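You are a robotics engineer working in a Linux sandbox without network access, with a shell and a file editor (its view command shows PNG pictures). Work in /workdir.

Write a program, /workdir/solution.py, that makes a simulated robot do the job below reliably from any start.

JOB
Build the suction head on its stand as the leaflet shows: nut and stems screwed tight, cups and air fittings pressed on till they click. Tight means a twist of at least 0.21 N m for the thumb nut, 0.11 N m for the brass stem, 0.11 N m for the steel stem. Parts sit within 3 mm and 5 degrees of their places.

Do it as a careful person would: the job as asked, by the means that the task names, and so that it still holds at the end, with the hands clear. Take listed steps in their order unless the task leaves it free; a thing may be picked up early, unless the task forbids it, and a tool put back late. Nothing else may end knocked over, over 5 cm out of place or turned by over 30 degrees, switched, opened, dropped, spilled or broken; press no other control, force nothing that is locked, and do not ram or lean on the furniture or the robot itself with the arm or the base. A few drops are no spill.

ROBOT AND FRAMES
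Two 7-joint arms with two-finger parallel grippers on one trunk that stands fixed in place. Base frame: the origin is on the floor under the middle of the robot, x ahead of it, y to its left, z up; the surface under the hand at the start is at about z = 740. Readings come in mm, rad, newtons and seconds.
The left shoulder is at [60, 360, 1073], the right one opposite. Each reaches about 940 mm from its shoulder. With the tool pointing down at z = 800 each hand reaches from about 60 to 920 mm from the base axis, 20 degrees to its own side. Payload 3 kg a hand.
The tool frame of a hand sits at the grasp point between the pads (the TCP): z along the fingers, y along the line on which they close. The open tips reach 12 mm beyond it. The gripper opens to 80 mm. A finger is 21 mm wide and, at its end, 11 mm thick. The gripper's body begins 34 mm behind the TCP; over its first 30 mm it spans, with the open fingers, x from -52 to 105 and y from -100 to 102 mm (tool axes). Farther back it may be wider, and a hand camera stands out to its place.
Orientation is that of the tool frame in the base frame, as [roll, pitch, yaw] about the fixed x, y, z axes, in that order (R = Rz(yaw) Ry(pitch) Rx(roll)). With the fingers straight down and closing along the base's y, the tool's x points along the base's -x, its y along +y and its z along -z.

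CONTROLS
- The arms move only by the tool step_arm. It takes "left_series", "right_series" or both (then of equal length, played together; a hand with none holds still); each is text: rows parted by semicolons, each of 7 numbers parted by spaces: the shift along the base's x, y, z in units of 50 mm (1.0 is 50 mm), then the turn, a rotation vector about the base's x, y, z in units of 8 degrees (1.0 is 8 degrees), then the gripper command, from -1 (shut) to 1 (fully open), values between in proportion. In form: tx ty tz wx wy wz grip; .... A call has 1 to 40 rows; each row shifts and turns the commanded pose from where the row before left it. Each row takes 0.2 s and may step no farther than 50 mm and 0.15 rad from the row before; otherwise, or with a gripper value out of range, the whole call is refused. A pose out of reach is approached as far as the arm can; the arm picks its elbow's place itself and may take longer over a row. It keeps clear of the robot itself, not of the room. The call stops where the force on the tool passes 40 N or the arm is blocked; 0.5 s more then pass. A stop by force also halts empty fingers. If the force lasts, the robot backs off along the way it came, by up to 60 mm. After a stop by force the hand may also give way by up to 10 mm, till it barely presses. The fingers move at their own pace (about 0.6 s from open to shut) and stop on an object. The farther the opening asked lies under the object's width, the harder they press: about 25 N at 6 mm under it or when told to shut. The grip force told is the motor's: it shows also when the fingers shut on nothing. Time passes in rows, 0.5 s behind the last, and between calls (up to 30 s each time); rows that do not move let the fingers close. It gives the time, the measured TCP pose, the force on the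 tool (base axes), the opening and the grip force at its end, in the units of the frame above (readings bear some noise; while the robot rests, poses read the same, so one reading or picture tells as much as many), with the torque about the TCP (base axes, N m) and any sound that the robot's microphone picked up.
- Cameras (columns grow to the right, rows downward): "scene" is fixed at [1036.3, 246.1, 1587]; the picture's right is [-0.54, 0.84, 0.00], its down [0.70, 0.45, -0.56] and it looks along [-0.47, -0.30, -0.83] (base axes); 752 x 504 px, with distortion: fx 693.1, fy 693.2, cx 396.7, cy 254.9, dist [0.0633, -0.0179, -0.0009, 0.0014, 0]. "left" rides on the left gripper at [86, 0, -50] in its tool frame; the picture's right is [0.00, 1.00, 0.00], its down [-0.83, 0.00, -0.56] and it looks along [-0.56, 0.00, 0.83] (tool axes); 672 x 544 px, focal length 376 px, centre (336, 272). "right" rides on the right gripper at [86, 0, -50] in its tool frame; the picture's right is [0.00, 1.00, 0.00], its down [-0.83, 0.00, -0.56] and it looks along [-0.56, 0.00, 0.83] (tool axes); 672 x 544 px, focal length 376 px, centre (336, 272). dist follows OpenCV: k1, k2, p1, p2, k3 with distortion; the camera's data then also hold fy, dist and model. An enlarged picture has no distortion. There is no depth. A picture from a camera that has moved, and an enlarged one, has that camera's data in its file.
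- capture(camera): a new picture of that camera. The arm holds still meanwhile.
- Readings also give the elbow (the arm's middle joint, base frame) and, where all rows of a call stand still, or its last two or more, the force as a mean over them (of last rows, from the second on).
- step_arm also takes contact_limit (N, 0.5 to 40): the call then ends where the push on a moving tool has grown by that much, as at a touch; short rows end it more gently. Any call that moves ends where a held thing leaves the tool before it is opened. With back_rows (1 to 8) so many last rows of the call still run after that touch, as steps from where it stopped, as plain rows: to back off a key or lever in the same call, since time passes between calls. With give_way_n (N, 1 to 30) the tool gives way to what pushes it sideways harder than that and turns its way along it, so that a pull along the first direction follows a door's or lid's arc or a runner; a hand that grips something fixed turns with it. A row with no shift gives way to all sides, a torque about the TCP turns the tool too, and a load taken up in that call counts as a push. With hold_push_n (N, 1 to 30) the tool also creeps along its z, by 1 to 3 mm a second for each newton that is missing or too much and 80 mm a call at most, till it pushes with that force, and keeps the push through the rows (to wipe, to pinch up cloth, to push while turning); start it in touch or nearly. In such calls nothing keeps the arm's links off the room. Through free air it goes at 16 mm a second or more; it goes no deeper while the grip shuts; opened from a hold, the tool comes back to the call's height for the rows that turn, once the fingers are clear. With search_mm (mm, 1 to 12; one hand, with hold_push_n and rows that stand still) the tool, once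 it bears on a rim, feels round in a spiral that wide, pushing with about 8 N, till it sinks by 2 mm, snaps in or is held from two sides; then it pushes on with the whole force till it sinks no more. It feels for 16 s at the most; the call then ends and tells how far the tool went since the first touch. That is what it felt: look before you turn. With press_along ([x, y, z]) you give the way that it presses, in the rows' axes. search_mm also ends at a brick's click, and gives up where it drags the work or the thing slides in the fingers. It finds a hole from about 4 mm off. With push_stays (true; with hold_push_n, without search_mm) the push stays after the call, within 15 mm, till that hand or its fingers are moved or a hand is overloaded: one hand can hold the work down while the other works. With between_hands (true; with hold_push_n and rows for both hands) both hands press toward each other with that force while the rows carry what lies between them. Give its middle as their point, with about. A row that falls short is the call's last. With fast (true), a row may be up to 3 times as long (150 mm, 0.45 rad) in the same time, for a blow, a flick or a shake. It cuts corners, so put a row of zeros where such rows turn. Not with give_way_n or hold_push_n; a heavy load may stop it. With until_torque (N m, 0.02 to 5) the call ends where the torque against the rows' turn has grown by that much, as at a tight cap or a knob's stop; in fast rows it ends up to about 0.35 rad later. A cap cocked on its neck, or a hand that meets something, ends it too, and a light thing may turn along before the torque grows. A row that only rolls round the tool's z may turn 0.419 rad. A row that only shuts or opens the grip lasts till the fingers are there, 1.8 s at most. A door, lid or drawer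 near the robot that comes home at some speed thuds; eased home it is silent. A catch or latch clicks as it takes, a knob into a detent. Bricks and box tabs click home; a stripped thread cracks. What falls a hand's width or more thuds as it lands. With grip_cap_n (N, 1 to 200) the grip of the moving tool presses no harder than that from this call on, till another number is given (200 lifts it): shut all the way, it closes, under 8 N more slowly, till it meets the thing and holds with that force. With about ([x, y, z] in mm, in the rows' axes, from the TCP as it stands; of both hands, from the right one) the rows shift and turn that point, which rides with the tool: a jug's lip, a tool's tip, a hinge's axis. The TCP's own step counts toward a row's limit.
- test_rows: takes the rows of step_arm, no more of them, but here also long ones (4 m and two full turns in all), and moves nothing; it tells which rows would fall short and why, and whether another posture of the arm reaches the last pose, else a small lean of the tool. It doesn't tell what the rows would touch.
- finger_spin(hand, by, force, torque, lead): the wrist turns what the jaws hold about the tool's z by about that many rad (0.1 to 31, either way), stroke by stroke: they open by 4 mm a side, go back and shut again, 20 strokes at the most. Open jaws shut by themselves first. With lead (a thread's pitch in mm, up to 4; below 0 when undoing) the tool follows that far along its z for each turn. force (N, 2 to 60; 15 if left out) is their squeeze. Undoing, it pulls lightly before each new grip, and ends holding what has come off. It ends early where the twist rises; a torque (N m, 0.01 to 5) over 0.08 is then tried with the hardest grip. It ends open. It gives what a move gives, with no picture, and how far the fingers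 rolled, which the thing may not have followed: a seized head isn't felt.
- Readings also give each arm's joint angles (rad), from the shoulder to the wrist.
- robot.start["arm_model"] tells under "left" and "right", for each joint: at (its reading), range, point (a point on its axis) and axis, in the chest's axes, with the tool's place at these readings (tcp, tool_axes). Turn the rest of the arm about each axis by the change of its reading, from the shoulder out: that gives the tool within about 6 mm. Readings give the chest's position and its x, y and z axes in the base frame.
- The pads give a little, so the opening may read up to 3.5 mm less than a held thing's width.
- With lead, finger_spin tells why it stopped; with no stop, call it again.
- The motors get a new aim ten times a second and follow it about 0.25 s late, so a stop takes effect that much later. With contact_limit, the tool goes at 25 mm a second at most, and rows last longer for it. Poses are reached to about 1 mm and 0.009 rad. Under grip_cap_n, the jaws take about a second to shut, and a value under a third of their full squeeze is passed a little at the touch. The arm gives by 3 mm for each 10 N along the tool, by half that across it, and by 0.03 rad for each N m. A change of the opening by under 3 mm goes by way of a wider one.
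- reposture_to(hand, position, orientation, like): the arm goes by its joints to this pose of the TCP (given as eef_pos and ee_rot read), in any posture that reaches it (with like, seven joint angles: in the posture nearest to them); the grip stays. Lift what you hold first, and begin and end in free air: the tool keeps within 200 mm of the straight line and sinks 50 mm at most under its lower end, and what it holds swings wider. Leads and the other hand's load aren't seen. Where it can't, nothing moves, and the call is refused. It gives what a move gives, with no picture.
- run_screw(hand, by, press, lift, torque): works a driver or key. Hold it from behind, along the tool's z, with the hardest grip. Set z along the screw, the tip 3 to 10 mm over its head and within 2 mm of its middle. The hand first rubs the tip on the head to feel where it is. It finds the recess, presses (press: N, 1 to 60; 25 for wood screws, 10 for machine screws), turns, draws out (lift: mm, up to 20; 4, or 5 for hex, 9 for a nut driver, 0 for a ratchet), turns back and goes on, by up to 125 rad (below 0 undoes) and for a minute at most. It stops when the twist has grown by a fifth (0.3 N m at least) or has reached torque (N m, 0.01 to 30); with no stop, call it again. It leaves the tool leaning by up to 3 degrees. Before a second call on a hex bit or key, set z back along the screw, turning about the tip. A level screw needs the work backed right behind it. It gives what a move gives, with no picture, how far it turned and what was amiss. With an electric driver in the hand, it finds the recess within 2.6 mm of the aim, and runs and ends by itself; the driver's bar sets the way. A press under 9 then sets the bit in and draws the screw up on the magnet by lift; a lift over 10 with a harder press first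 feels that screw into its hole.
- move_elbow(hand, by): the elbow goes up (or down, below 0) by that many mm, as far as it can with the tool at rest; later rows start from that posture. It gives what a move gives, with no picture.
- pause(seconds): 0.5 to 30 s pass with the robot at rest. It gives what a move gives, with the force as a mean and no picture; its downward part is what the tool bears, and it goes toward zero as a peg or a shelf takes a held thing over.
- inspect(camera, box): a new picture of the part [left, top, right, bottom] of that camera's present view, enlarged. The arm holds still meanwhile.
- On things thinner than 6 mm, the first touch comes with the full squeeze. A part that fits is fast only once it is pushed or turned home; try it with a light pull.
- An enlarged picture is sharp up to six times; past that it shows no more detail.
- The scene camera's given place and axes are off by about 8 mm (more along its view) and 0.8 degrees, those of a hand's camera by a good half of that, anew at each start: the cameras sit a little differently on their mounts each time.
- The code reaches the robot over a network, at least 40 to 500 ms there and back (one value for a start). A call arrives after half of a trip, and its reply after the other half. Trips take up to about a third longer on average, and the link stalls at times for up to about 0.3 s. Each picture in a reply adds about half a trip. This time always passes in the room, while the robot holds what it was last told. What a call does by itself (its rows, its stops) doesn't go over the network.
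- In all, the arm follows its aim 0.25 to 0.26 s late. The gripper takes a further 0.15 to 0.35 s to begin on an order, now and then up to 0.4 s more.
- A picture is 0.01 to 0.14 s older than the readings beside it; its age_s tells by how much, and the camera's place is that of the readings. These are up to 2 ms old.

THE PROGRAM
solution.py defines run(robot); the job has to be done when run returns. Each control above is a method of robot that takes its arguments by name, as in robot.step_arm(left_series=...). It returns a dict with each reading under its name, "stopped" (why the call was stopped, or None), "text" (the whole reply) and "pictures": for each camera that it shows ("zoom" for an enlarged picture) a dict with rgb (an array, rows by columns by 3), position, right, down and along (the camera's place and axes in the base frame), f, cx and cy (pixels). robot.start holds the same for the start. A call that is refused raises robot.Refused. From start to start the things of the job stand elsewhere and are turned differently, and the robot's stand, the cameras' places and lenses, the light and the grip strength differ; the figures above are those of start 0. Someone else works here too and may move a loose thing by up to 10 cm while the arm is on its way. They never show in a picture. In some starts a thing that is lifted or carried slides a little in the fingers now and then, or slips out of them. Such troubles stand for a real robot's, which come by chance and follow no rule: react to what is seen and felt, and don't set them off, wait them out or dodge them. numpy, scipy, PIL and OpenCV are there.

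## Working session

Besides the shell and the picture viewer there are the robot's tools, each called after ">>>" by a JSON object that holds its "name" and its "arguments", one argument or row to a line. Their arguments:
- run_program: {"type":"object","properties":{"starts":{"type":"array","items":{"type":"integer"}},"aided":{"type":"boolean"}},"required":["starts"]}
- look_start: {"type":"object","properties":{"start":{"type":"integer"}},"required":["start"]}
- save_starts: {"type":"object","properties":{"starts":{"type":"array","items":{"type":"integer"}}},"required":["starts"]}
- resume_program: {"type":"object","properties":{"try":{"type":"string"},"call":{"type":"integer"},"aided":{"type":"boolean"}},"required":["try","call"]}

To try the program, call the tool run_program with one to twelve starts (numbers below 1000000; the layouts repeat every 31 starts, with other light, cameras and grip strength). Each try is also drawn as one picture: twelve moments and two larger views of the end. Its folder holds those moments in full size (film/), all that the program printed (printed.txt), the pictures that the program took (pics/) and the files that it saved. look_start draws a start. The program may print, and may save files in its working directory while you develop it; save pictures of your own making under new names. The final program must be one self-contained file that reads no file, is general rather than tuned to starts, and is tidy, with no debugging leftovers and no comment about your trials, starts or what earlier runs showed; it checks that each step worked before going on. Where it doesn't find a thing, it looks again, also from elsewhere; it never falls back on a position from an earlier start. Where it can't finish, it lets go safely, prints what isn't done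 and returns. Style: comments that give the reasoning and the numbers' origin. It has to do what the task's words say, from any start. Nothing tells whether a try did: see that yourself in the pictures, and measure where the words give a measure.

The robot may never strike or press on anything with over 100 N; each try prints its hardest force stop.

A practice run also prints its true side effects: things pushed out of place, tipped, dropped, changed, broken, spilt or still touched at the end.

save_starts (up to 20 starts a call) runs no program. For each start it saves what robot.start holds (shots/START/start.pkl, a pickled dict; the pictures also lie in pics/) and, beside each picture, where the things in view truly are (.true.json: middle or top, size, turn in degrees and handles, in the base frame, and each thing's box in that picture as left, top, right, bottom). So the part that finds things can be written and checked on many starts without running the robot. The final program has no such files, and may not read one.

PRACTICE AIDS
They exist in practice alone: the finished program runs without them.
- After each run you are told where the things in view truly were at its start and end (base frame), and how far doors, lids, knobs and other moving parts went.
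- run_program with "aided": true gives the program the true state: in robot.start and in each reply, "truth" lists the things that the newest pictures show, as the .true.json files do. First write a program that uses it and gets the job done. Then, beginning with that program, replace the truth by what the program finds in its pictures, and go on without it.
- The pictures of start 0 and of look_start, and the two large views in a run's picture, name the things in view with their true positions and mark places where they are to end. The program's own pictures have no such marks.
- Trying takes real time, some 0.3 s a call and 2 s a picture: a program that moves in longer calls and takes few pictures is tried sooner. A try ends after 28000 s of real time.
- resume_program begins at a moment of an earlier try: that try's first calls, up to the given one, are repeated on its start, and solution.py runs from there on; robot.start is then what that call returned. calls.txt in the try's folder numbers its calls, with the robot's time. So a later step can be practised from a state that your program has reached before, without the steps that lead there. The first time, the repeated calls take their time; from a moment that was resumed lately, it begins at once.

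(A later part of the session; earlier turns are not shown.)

```bash
cd /workdir && ls -la . src dev runs && wc -l src/*.py && cat build.sh && cat src/00_head.py src/10_geometry.py src/20_shapes.py src/25_parts.py
```

```text
.:
total 132
drwxr-xr-x 10 agent agent  4096 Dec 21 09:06 .
drwxr-xr-x 22 root  root   4096 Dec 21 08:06 ..
drwx------  3 agent agent  4096 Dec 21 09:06 .config
-rwxr-xr-x  1 agent agent   122 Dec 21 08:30 build.sh
drwxr-xr-x  2 agent agent  4096 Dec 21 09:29 dev
-rw-r--r--  1 agent agent   825 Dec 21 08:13 mont.py
drwxr-xr-x  2 agent agent  4096 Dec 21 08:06 pics
drwxr-xr-x 20 agent agent  4096 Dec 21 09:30 runs
drwxr-xr-x 33 agent agent  4096 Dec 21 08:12 shots
-rw-r--r--  1 agent agent 83759 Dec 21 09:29 solution.py
drwxr-xr-x  2 agent agent  4096 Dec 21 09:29 src
drwxr-xr-x  3 agent agent  4096 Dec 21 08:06 start0
drwxr-xr-x  2 agent agent  4096 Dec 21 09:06 v

dev:
total 240
drwxr-xr-x  2 agent agent  4096 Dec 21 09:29 .
drwxr-xr-x 10 agent agent  4096 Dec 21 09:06 ..
-rw-r--r--  1 agent agent  1960 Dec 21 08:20 base.py
-rw-r--r--  1 agent agent   603 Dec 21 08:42 c1.py
-rw-r--r--  1 agent agent   653 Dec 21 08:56 cache_009_start0.pkl
-rw-r--r--  1 agent agent   653 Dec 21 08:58 cache_009_start10.pkl
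-rw-r--r--  1 agent agent   653 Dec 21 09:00 cache_009_start23.pkl
-rw-r--r--  1 agent agent   653 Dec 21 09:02 cache_009_start5.pkl
-rw-r--r--  1 agent agent   653 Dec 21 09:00 cache_010_start12.pkl
-rw-r--r--  1 agent agent   653 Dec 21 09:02 cache_010_start15.pkl
-rw-r--r--  1 agent agent   653 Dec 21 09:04 cache_010_start29.pkl
-rw-r--r--  1 agent agent   653 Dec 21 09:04 cache_010_start3.pkl
-rw-r--r--  1 agent agent   653 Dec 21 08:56 cache_010_start6.pkl
-rw-r--r--  1 agent agent   653 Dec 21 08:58 cache_010_start7.pkl
-rw-r--r--  1 agent agent  2031 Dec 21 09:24 cache_parts_010_start3.pkl
-rw-r--r--  1 agent agent  2151 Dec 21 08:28 cal0.py
-rw-r--r--  1 agent agent   256 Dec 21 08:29 cal3.npy
-rw-r--r--  1 agent agent   533 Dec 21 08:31 cams3.pkl
-rw-r--r--  1 agent agent  1986 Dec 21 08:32 e1.py
-rw-r--r--  1 agent agent   577 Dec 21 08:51 e2.py
-rw-r--r--  1 agent agent   521 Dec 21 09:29 e3.py
-rw-r--r--  1 agent agent  1420 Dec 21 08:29 g1.py
-rw-r--r--  1 agent agent  1117 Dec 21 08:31 g2.py
-rw-r--r--  1 agent agent   588 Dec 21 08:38 g3.py
-rw-r--r--  1 agent agent  1303 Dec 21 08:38 g4.py
-rw-r--r--  1 agent agent   437 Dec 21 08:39 g5.py
-rw-r--r--  1 agent agent   678 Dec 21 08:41 g6.py
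-rw-r--r--  1 agent agent  2333 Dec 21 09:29 harness.py
-rw-r--r--  1 agent agent   825 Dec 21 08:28 mont.py
-rwxr-xr-x  1 agent agent   349 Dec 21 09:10 par.sh
-rw-r--r--  1 agent agent  1359 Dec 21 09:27 plan1.py
-rw-r--r--  1 agent agent 80905 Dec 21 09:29 sol.py
-rw-r--r--  1 agent agent   870 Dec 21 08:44 t1.py
-rw-r--r--  1 agent agent   174 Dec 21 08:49 t2.py
-rw-r--r--  1 agent agent  1161 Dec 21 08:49 t3.py
-rw-r--r--  1 agent agent   868 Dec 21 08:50 t4.py
-rw-r--r--  1 agent agent   841 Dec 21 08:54 t5.py
-rw-r--r--  1 agent agent  2333 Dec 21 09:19 t6.py
-rw-r--r--  1 agent agent   352 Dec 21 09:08 t7.py
-rw-r--r--  1 agent agent   695 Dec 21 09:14 t8.py
-rw-r--r--  1 agent agent  2744 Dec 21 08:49 util.py

runs:
total 80
drwxr-xr-x 20 agent agent 4096 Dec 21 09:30 .
drwxr-xr-x 10 agent agent 4096 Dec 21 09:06 ..
drwxr-xr-x  4 agent agent 4096 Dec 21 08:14 003_start5
drwxr-xr-x  4 agent agent 4096 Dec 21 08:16 004_start3
drwxr-xr-x  4 agent agent 4096 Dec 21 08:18 005_start3
drwxr-xr-x  4 agent agent 4096 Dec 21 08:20 006_start3
drwxr-xr-x  4 agent agent 4096 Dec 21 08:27 007_start3
drwxr-xr-x  4 agent agent 4096 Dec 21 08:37 008_start3
drwxr-xr-x  4 agent agent 4096 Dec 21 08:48 009_start0
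drwxr-xr-x  4 agent agent 4096 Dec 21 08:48 009_start10
drwxr-xr-x  4 agent agent 4096 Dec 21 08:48 009_start23
drwxr-xr-x  4 agent agent 4096 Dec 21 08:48 009_start5
drwxr-xr-x  4 agent agent 4096 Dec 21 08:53 010_start12
drwxr-xr-x  4 agent agent 4096 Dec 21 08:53 010_start15
drwxr-xr-x  4 agent agent 4096 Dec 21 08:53 010_start29
drwxr-xr-x  4 agent agent 4096 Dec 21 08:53 010_start3
drwxr-xr-x  4 agent agent 4096 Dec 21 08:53 010_start6
drwxr-xr-x  4 agent agent 4096 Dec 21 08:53 010_start7
drwxr-xr-x  4 agent agent 4096 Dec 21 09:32 011_start0
drwxr-xr-x  4 agent agent 4096 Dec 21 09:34 011_start3

src:
total 116
drwxr-xr-x  2 agent agent  4096 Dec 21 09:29 .
drwxr-xr-x 10 agent agent  4096 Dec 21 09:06 ..
-rw-r--r--  1 agent agent   165 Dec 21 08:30 00_head.py
-rw-r--r--  1 agent agent 12879 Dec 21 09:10 10_geometry.py
-rw-r--r--  1 agent agent  6478 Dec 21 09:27 20_shapes.py
-rw-r--r--  1 agent agent  3875 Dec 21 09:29 25_parts.py
-rw-r--r--  1 agent agent  7103 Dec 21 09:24 30_vision.py
-rw-r--r--  1 agent agent  8763 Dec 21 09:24 35_search.py
-rw-r--r--  1 agent agent  3019 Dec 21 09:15 36_fixtures.py
-rw-r--r--  1 agent agent  5566 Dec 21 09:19 37_finder.py
-rw-r--r--  1 agent agent  8952 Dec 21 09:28 40_arm.py
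-rw-r--r--  1 agent agent  4404 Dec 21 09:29 50_space.py
-rw-r--r--  1 agent agent  7488 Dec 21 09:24 55_bench.py
-rw-r--r--  1 agent agent  6313 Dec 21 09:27 60_grips.py
-rw-r--r--  1 agent agent  5900 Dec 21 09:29 70_job.py
    9 src/00_head.py
  324 src/10_geometry.py
  108 src/20_shapes.py
   60 src/25_parts.py
  137 src/30_vision.py
  162 src/35_search.py
   52 src/36_fixtures.py
   99 src/37_finder.py
  176 src/40_arm.py
   84 src/50_space.py
  136 src/55_bench.py
  117 src/60_grips.py
  132 src/70_job.py
 1596 total
#!/bin/bash
# usage: build.sh [extra dev files]
cd /workdir; cat src/*.py > dev/sol.py; cat dev/sol.py "$@" > solution.py
"""Builds the suction head on its stand."""

import itertools

import cv2
import numpy as np
from scipy import ndimage
from scipy.spatial.transform import Rotation

# ---------------------------------------------------------------------------
# Geometry: poses and solids. Lengths are mm, angles rad, forces N.
# ---------------------------------------------------------------------------

UP = np.array([0.0, 0.0, 1.0])


def turn(vector):
    """Rotation matrix of a rotation vector."""
    return cv2.Rodrigues(np.asarray(vector, float).reshape(3, 1))[0]


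def turn_of(matrix):
    """Rotation vector of a rotation matrix."""
    return Rotation.from_matrix(matrix).as_rotvec()


def unit(vector):
    vector = np.asarray(vector, float)
    return vector / np.maximum(np.linalg.norm(vector, axis=-1, keepdims=True), 1e-9)


def length(vector):
    return float(np.linalg.norm(vector))


def level(angle):
    """The horizontal direction at this angle from the base's x."""
    return np.array([np.cos(angle), np.sin(angle), 0.0])


def bearing(vector):
    return float(np.arctan2(vector[1], vector[0]))


def wrap(angle, period=2 * np.pi):
    return (angle + period / 2) % period - period / 2


def angle_between(a, b):
    return float(np.arccos(np.clip(unit(a) @ unit(b), -1, 1)))


def swing(a, b):
    """The shortest rotation that takes direction a to direction b."""
    axis = np.cross(a, b)
    if length(axis) < 1e-9:
        axis = np.cross(a, [0.6, 0.8, 0.1])
    return turn(unit(axis) * angle_between(a, b))


class Pose:
    """A place p and axes R (as columns)."""

    def __init__(self, p=(0, 0, 0), R=None):
        self.p = np.array(p, float)
        self.R = np.eye(3) if R is None else np.array(R, float)

    def __matmul__(self, other):
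        return Pose(self.p + self.R @ other.p, self.R @ other.R)

    def inverse(self):
        return Pose(-self.R.T @ self.p, self.R.T)

    def out(self, points):
        return np.asarray(points, float) @ self.R.T + self.p

    def into(self, points):
        return (np.asarray(points, float) - self.p) @ self.R

    def shifted(self, by):
        return Pose(self.p + by, self.R)

    def raised(self, by):
        return Pose(self.p + UP * by, self.R)

    def turned(self, vector, about=None):
        about = self.p if about is None else about
        R = turn(vector)
        return Pose(about + R @ (self.p - about), R @ self.R)

    def toward(self, other, share):
        return Pose(self.p + (other.p - self.p) * share,
                    turn(turn_of(other.R @ self.R.T) * share) @ self.R)

    @property
    def axis(self):
        return self.R[:, 2]

    @property
    def yaw(self):
        return bearing(self.R[:, 0])

    @property
    def tilt(self):
        return angle_between(self.axis, UP)


def upright(p, yaw=0.0):
    return Pose(p, turn(UP * yaw))


def circle(radius, centre, spacing=1.5):
    """Points and tangents round a level circle."""
    count = int(np.clip(2 * np.pi * radius / spacing, 14, 72))
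    a = np.arange(count) * 2 * np.pi / count
    c, s, zero = np.cos(a), np.sin(a), np.zeros(count)
    return np.c_[c, s, zero] * radius + centre, np.c_[-s, c, zero]


def segment(a, b, spacing=1.5):
    """Points and tangents along a straight edge, its ends left out."""
    a, b = np.array(a, float), np.array(b, float)
    count = int(np.clip(length(b - a) / spacing, 1, 36))
    share = (np.arange(count)[:, None] + 0.5) / count
    return a + (b - a) * share, np.tile(unit(b - a), (count, 1))


def joined(pieces):
    return tuple(np.concatenate(column) for column in zip(*pieces))


class Lathe:
    """A turned solid. Its outline runs from the axis at the bottom to the axis at the top, as
    (radius, height, colour of the face that begins there)."""

    CELL, RIM = 0.2, 14.0

    def __init__(self, outline, at=(0, 0), smooth=()):
        self.rh = np.array([point[:2] for point in outline], float)
        self.colours = [point[2] for point in outline[:-1]]
        self.at = np.array([at[0], at[1], 0.0])
        self.rings = [circle(r, self.at + UP * h) for k, (r, h) in enumerate(self.rh)
                      if r > 0 and k not in smooth]
        self.low = np.array([0.0, self.rh[:, 1].min() - self.RIM])
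        self.high = self.rh.max(0) + self.RIM
        r, h = np.meshgrid(*(np.arange(a, b + self.CELL, self.CELL) for a, b in zip(self.low, self.high)),
                           indexing="ij")
        gap, inside = np.full(r.shape, np.inf), np.zeros(r.shape, bool)
        for (r0, h0), (r1, h1) in zip(self.rh, self.rh[1:]):
            share = np.clip(((r - r0) * (r1 - r0) + (h - h0) * (h1 - h0))
                            / ((r1 - r0) ** 2 + (h1 - h0) ** 2), 0, 1)
            gap = np.minimum(gap, np.hypot(r - r0 - share * (r1 - r0), h - h0 - share * (h1 - h0)))
            if h0 != h1:
                inside ^= ((h0 > h) != (h1 > h)) & (r < r0 + (h - h0) * (r1 - r0) / (h1 - h0))
        self.field = np.where(inside, -gap, gap).astype(np.float32)

    def distance(self, points):
        r = np.hypot(points[..., 0] - self.at[0], points[..., 1] - self.at[1])
        h = points[..., 2]
        rc, hc = np.minimum(r, self.high[0]), np.clip(h, self.low[1], self.high[1])
        near = self.field[(rc / self.CELL + 0.5).astype(int), ((hc - self.low[1]) / self.CELL + 0.5).astype(int)]
        return near + np.hypot(r - rc, h - hc)

    def edges(self, eye):
        """Its rings, and the lines where each face turns away from the eye."""
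        pieces, eye = list(self.rings), eye - self.at
        for (r0, h0), (r1, h1) in zip(self.rh, self.rh[1:]):
            if abs(h1 - h0) > 1.4:
                cosine = (r0 + (r1 - r0) / (h1 - h0) * (eye[2] - h0)) / max(np.hypot(*eye[:2]), 1e-6)
                for side in (-1, 1) if abs(cosine) < 0.95 else ():
                    way = level(bearing(eye) + side * np.arccos(cosine))
                    pieces.append(segment(self.at + way * r0 + UP * h0, self.at + way * r1 + UP * h1))
        return joined(pieces)

    def skin(self, spacing):
        points, colours = [], []
        for a, b, colour in zip(self.rh, self.rh[1:], self.colours):
            for r, h, _ in segment([*a, 0], [*b, 0], spacing)[0]:
                count = max(3, int(2 * np.pi * r / spacing))
                angles = np.arange(count) * 2 * np.pi / count + h
                points += [self.at + level(angle) * r + UP * h for angle in angles]
                colours += [colour] * count
        return np.array(points), np.array(colours)


class Slab:
    """A convex outline (counter-clockwise) drawn out from one height to another."""

    def __init__(self, outline, bottom, top, colour):
        self.corners = np.array(outline, float)
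        self.bottom, self.top, self.colour = bottom, top, colour
        sides = np.roll(self.corners, -1, 0) - self.corners
        self.normals = unit(np.c_[sides[:, 1], -sides[:, 0]])
        self.offsets = (self.normals * self.corners).sum(1)
        self.lines = joined([segment([*a, z], [*(a + side), z], 3) for z in (bottom, top)
                             for a, side in zip(self.corners, sides)]
                            + [segment([*a, bottom], [*a, top], 3) for a in self.corners if len(sides) == 4])

    def distance(self, points):
        across = (points[..., :2] @ self.normals.T - self.offsets).max(-1)
        along = np.maximum(self.bottom - points[..., 2], points[..., 2] - self.top)
        return np.minimum(np.maximum(across, along), 0) + np.hypot(np.maximum(across, 0), np.maximum(along, 0))

    def edges(self, eye):
        return self.lines

    def skin(self, spacing):
        low, high = self.corners.min(0), self.corners.max(0)
        grid = np.stack(np.meshgrid(*(np.arange(a + spacing / 2, b, spacing) for a, b in zip(low, high))), -1)
        grid = grid[(grid @ self.normals.T - self.offsets).max(-1) < -1]
        points = [np.c_[grid, np.full(len(grid), z)] for z in (self.bottom, self.top)]
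        for z in segment([0, 0, self.bottom], [0, 0, self.top], spacing)[0][:, 2]:
            points += [segment([*a, z], [*b, z], spacing)[0]
                       for a, b in zip(self.corners, np.roll(self.corners, -1, 0))]
        points = np.concatenate(points)
        return points, np.array([self.colour] * len(points))


class Moved:
    """A solid set at a pose within its shape."""

    def __init__(self, solid, pose):
        self.solid, self.pose = solid, pose

    def distance(self, points):
        return self.solid.distance(self.pose.into(points))

    def edges(self, eye):
        points, tangents = self.solid.edges(self.pose.into(eye))
        return self.pose.out(points), tangents @ self.pose.R.T

    def skin(self, spacing):
        points, colours = self.solid.skin(spacing)
        return self.pose.out(points), colours


def box(x0, x1, y0, y1, bottom, top, colour="any"):
    return Slab([(x0, y0), (x1, y0), (x1, y1), (x0, y1)], bottom, top, colour)


def peg(radius, bottom, top, at, tip=1.5):
    """A steel pin with a tapered tip."""
    return Lathe([(0, bottom, "any"), (radius, bottom, "any"), (radius, top - tip, "any"),
                  (radius - 0.7 * tip, top, "any"), (0, top)], at, smooth=(2,))


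class Shape:
    """Solids that belong together, and the mouths of holes in them as (radius, x, y, z)."""

    def __init__(self, solids, holes=(), spacing=4.0):
        self.solids = solids
        self.holes = [circle(hole[0], np.array(hole[1:], float), 1.0) for hole in holes]
        points, colours = joined([solid.skin(spacing) for solid in solids])
        outer = self.distance(points) > -0.3
        self.points, self.colours = points[outer], colours[outer]
        self.cloud = np.concatenate([self.points, self.edges(UP * 1e6)[0]])
        self.middle = (self.cloud.min(0) + self.cloud.max(0)) / 2
        self.radius = np.linalg.norm(self.cloud - self.middle, axis=1).max() + 1
        self.round = len(solids) == 1 and isinstance(solids[0], Lathe) and not any(hole[1] or hole[2] for hole in holes)
        self.looks = {}

    def distance(self, points):
        return np.min([solid.distance(points) for solid in self.solids], axis=0)

    def edges(self, eye):
        return joined([solid.edges(eye) for solid in self.solids] + self.holes)

    def look(self, eye):
        """A sample of the edges (points, tangents) and of the faces (points, colours) that show from about there.
        It is kept, for directions 4 degrees apart, as a search asks for it many times."""
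        way = eye - self.middle
        spin = bearing(way) * self.round
        key = (round((bearing(way) - spin) / 0.07), round(angle_between(way, UP) / 0.07), round(4 * np.log(length(way))))
        if key not in self.looks:
            eye = self.middle + turn(UP * key[0] * 0.07) @ turn([0, key[1] * 0.07, 0]) @ UP * np.exp(key[2] / 4)
            self.looks[key] = []
            for points, more in (self.edges(eye), (self.points, self.colours)):
                seen = np.flatnonzero(~Thing(self, Pose()).hides(points, eye))
                seen = seen[::1 + len(seen) // 130]
                self.looks[key] += [points[seen], more[seen]]
        points, tangents, faces, colours = self.looks[key]
        back = turn(UP * spin).T
        return points @ back, tangents @ back, faces @ back, colours


class Thing:
    """A shape at a pose."""

    def __init__(self, shape, pose):
        self.shape, self.pose = shape, pose

    @property
    def middle(self):
        return self.pose.out(self.shape.middle)

    @property
    def cloud(self):
        return self.pose.out(self.shape.cloud)

    def distance(self, points):
        return self.shape.distance(self.pose.into(points))

    def gap(self, points):
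        """Least distance to any of the points; only those near the thing are tried."""
        rough = np.linalg.norm(points - self.middle, axis=-1) - self.shape.radius
        near = rough < 30
        return float(self.distance(points[near]).min()) if near.any() else float(rough.min())

    def hides(self, points, eye):
        """Which of the points the thing hides from the eye: their sight lines are walked."""
        ways = unit(eye - points)
        along = ((self.middle - points) * ways).sum(1)
        half = self.shape.radius ** 2 - ((self.middle - points) ** 2).sum(1) + along ** 2
        half = np.sqrt(np.maximum(half, 0))
        begin = np.maximum(along - half, 0.5)
        end = np.minimum(along + half, np.linalg.norm(eye - points, axis=1))
        hidden = np.zeros(len(points), bool)
        walking = np.flatnonzero(begin < end)
        while len(walking):
            gap = self.distance(points[walking] + ways[walking] * begin[walking, None])
            hidden[walking] = gap < -0.25
            begin[walking] += np.maximum(gap, 0.8)
            walking = walking[~hidden[walking] & (begin[walking] < end[walking])]
        return hidden


def in_sight(points, eye, things):
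    seen = np.ones(len(points), bool)
    for thing in things:
        seen[seen] = ~thing.hides(points[seen], eye)
    return seen


# ---------------------------------------------------------------------------
# The things of the job, as measured on the things themselves. z = 0 is each one's foot.
# ---------------------------------------------------------------------------

def one_colour(colour, outline, **options):
    return Lathe([(r, h, colour) for r, h in outline], **options)


def both_faces(height, holes):
    return [(r, x, y, z) for r, x, y in holes for z in (0, height)]


def stem_shape(colour, thread, knurl, barb):
    """Thread, knurled body, spring, collar and the barb that takes a cup."""
    return Shape([Lathe([(0, 0, colour), (thread, 0, colour), (thread, 7.7, colour), (knurl, 7.7, colour),
                         (knurl, 30.2, colour), (5.0, 30.2, "any"), (5.0, 46.2, colour), (7.4, 46.2, colour),
                         (7.4, 52.7, colour), (barb, 52.7, colour), (barb, 58.0, colour),
                         (barb - 1.3, 60.3, colour), (0, 60.3)], smooth=(5, 6, 10))], spacing=3)


def cup_shape(colour, neck, fold, waist, lip, floor):
    """Neck, one fold of bellows, and the lip with its hollow."""
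    return Shape([one_colour(colour, [(0, 0), (neck, 0), (neck, 11.3), (fold, 15.3), (waist, 19.5), (lip, 24.7),
                                      (lip, 25.6), (lip - 1, 25.6), (floor, 20.2), (0, 20.2)], smooth=(5, 7, 8))],
                 [(2.0, 0, 0, 20.2), (neck - 4, 0, 0, 0)], spacing=3)


def arm_outline():
    """Round a hub of radius 27 and, 166 mm on, a tip of radius 14."""
    side = np.arccos((27 - 14) / 166)
    return ([(level(a) * 14)[:2] + (166, 0) for a in np.linspace(-side, side, 11)]
            + [(level(a) * 27)[:2] for a in np.linspace(side, 2 * np.pi - side, 19)])


PIN_RADIUS = 18.0  # the stand's pins, the flange's dowels and their holes all lie on this circle
SEAT_TOP = 30.0
STAND = Shape([
    box(-53.7, 198.9, -44.8, 44.8, 0, 9.6, "slate"),
    one_colour("orange", [(0, 9.6), (31.85, 9.6), (31.85, SEAT_TOP - 1.2), (30.4, SEAT_TOP), (0, SEAT_TOP)]),
    peg(2.95, SEAT_TOP, 38, (PIN_RADIUS, 0)), peg(2.95, SEAT_TOP, 38, (-PIN_RADIUS, 0)),
    box(134.8, 158.4, -11.9, 11.9, 9.6, 61.8, "pale")],
    [(1.95, x, y, 14.3) for x in (-42.3, 187.5) for y in (-33, 33)], spacing=7)
TRAY_TOP = 16.0
TRAY_ON_BENCH = Pose([219.6, 139.9, 0])  # the tray is bolted down beside the stand
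TRAY = Shape([box(-87.2, 87.2, -55, 55, 0, TRAY_TOP, "grey"),
              peg(1.8, TRAY_TOP, 24, (-60, -30), 1), peg(1.8, TRAY_TOP, 24, (0, -30), 1),
              peg(4.3, TRAY_TOP, 20, (-30, 0), 0.8), peg(4.3, TRAY_TOP, 20, (30, 0), 0.8)],
             [(7, -60, 30, TRAY_TOP), (5.2, 0, 30, TRAY_TOP), (5.2, 60, 30, TRAY_TOP), (5.2, 60, -30, TRAY_TOP)],
             spacing=7)
FLANGE = Shape([one_colour("blue", [(0, 0), (27.9, 0), (27.9, 17.8), (0, 17.8)]), peg(3.9, 17.8, 64, (0, 0)),
                peg(2.5, 17.8, 42, (0, PIN_RADIUS), 2), peg(2.5, 17.8, 42, (0, -PIN_RADIUS), 2)],
               [(3.3, x, 0, 0) for x in (-PIN_RADIUS, PIN_RADIUS)])
SPACER = Shape([one_colour("black", [(0, 0), (25.9, 0), (25.9, 13.8), (0, 13.8)])],
               both_faces(13.8, [(4.5, 0, 0), (3.0, 0, PIN_RADIUS), (3.0, 0, -PIN_RADIUS)]))
ARM = Shape([Slab(arm_outline(), 0, 10, "pale")],
            both_faces(10, [(4.5, 0, 0), (3.0, 0, PIN_RADIUS), (3.0, 0, -PIN_RADIUS),
                            (4.5, 52, 0), (6.3, 90, 0), (4.5, 128, 0), (4.5, 166, 0)]), spacing=5)
WASHER = Shape([one_colour("steel", [(0, 0), (15.9, 0), (15.9, 7.7), (0, 7.7)])],
               both_faces(7.7, [(4.6, 0, 0)]), spacing=3)
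NUT = Shape([one_colour("red", [(0, 0), (10, 0), (10, 7), (14.6, 7), (14.6, 19), (0, 19)])],
            both_faces(19, [(4.2, 0, 0)]), spacing=3)
BRASS_STEM = stem_shape("brass", 5.8, 10.8, 3.9)
STEEL_STEM = stem_shape("steel", 3.8, 8.8, 2.9)
BLACK_CUP = cup_shape("black", 8.0, 14.3, 9.3, 16.9, 4.0)
ORANGE_CUP = cup_shape("orange", 7.0, 10.0, 6.5, 11.9, 5.5)
FITTING = Shape([Lathe([(0, 0, "brass"), (3.9, 0, "brass"), (3.9, 8, "black"), (6.8, 8, "black"),
                        (6.8, 25, "black"), (4.4, 25, "any"), (4.4, 27.1, "blue"), (6.9, 27.1, "blue"),
                        (6.9, 29.1, "blue"), (0, 29.1)], smooth=(5, 6))], [(3.0, 0, 0, 29.1)], spacing=2.5)
# The leaflet's board leans back from its lower edge (the x axis) over a foot that lies on the mat.
LEAFLET = Shape([Moved(box(-210, 210, 0, 297, -3, 0, "pale"), Pose(R=turn([np.radians(63), 0, 0]))),
                 box(-210, 210, 6, 193, 0, 1, "any")], spacing=12)

# The hand in the tool frame, as boxes (x0, x1, y0, y1, z0, z1). A finger is drawn with its pad's face at y = 0.
FINGER_BOXES = [(-10.5, 10.5, 0, 14, -5.5, 12), (-10.5, 10.5, 5, 20, -13, -5.5), (-10.5, 10.5, 12, 27, -34, -13)]
BODY_BOXES = [(-19.5, 19.5, -103, 103, -60, -34), (-28, 28, -105, 105, -134, -60), (-44, 44, -44, 44, -215, -107),
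              (-52, -19, -16, 16, -80, -41.5), (28, 80, -6, 6, -96, -68), (74, 112, -14, 14, -81, -43)]
FINGER = Shape([box(*corners) for corners in FINGER_BOXES], spacing=8)
LENS = Pose([86, 0, -50], [[0, -0.8266, -0.5628], [1, 0, 0], [0, -0.5628, 0.8266]])


def fingers(tool, width):
    return [Thing(FINGER, tool @ upright([0, side * width / 2, 0], np.pi * (side < 0))) for side in (1, -1)]


class Hand:
    """The hand's room at one opening. It is the same on both sides of its xz plane, so one finger stands for both."""

    def __init__(self, width):
        spans = np.array(BODY_BOXES + FINGER_BOXES, np.float32).reshape(-1, 3, 2)
        spans[len(BODY_BOXES):, 1] += width / 2
        self.centres, self.halves = spans.mean(2), (spans[..., 1] - spans[..., 0]) / 2

    def gap(self, tool, points, most):
        """From the nearest of the points, told up to the given distance."""
        local = tool.into(points).astype(np.float32)
        local[:, 1] = np.abs(local[:, 1])
        local = local[(local[:, 2] < 12 + most) & (local[:, 1] < 105 + most) & (np.abs(local[:, 0] - 30) < 82 + most)]
        x, y, z = (np.abs(local[:, k] - self.centres[:, k, None]) - self.halves[:, k, None] for k in range(3))
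        deepest = float(np.maximum(np.maximum(x, y), z).min(initial=most))
        if deepest <= 0 or deepest >= most:
            return deepest
        return min(most, float(np.sqrt((np.maximum(x, 0) ** 2 + np.maximum(y, 0) ** 2 + np.maximum(z, 0) ** 2).min())))

    def lowest(self, tool):
        up = tool.R[2] * [1, -np.sign(tool.R[2, 1]), 1]
        return tool.p[2] + float((self.centres @ up - self.halves @ np.abs(up)).min())


class Part(Thing):
    """A loose part. Its pose is None while it isn't known.

    seat: where its foot belongs, from the middle of the stand's seat at table height.
    cue: the colour by which it is spotted, and that patch's height and size.
    sure: the likeness that only the part itself reaches; it is lower for parts with faint edges.
    period: the turn about its axis after which it is the same again; 0 for any turn.
    topples: the tilts (degrees) at which it can lie, other than upright.
    bands: where it can be gripped, best first, as (x, lowest point of the pads on it, width).
    across: it is gripped only with the fingers closing at this angle from its y.
    guide: the number of the part that it goes on or into; None for the stand. entry: how far it goes on or in.
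    twist: how tight it is to be screwed (N m). clicks: it is pressed on."""

    def __init__(self, name, shape, seat, cue, sure, bands, guide, entry, period=0.0, topples=(), across=None,
                 twist=None, clicks=False):
        super().__init__(shape, None)
        self.bands, self.across, self.guide, self.entry = bands, across, guide, entry
        self.twist, self.clicks = twist, clicks
        self.name, self.seat, self.cue, self.period = name, Pose(seat), cue, period
        self.sure, self.topples = sure, np.radians(topples)
        self.done = False

    def resting(self, spot, yaw, tilt=0.0):
        """Its pose with its middle over a spot and its lowest point at the spot's height."""
        axes = turn(UP * yaw) @ turn([0, tilt, 0])
        middle = axes @ self.shape.middle
        return Pose(spot - [middle[0], middle[1], (self.shape.cloud @ axes[2]).min()], axes)

    def poses(self, spot, tilts):
        """All the ways it can be turned at those tilts, in steps of 12 to 20 degrees."""
        level_yaws = np.arange(0, self.period, 0.2) if self.period else [0.0]
        return [self.resting(spot, yaw, tilt) for tilt in tilts
                for yaw in (np.arange(18) * np.pi / 9 if 0 < tilt < 3.1 else level_yaws)]


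def parts_of_the_job():
    """In the leaflet's order. Each lies on the one before; threads and spigots go into the arm, 72 mm up."""
    fitting = dict(shape=FITTING, cue=("blue", 28, 12), sure=0.42, guide=2, entry=8, topples=(90, 180), clicks=True,
                   bands=[(0, 17, 13.6), (0, 21, 13.6), (0, 23.5, 13.6), (0, 9, 13.6)])
    return [
        Part("tool flange", FLANGE, (0, 0, 30), ("blue", 14, 50), 0.48, [(0, 26, 7.8), (0, 39, 7.8)], None, 8,
             period=np.pi, across=np.pi / 2),
        Part("spacer", SPACER, (0, 0, 48), ("black", 10, 46), 0.48, [(0, 4.5, 51.8), (0, 7, 51.8)], 0, 46, period=np.pi),
        Part("tool arm", ARM, (0, 0, 62), ("pale", 10, 40), 0.48, [(67, 1.8, 45), (77, 1.8, 43.5), (57, 1.8, 46.5)], 0, 32,
             period=2 * np.pi, across=0.0),
        Part("washer", WASHER, (0, 0, 72), ("steel", 7, 28), 0.52, [(0, 1.8, 31.8)], 0, 22),
        Part("thumb nut", NUT, (0, 0, 80), ("red", 15, 26), 0.55, [(0, 7.5, 29.2), (0, 11, 29.2)], 0, 14,
             topples=(180,), twist=0.21),
        Part("brass stem", BRASS_STEM, (90, 0, 64.3), ("brass", 15, 22), 0.44, [(0, 19.5, 21.6), (0, 10, 21.6)], 2, 7.7,
             topples=(90,), twist=0.11),
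        Part("steel stem", STEEL_STEM, (166, 0, 64.3), ("steel", 52, 15), 0.47, [(0, 19.5, 17.6), (0, 10, 17.6)], 2, 7.7,
             topples=(90,), twist=0.11),
        Part("black cup", BLACK_CUP, (90, 0, 117), ("black", 18, 26), 0.53, [(0, 13, 33.8), (0, 18, 33.8)], 5, 7.6,
             topples=(68, 180), clicks=True),
        Part("orange cup", ORANGE_CUP, (166, 0, 117), ("orange", 17, 20), 0.53, [(0, 13, 23.8), (0, 18, 23.8)], 6, 7.6,
             topples=(80, 180), clicks=True),
        Part("inner air fitting", seat=(52, 0, 64), **fitting),
        Part("outer air fitting", seat=(128, 0, 64), **fitting)]
```

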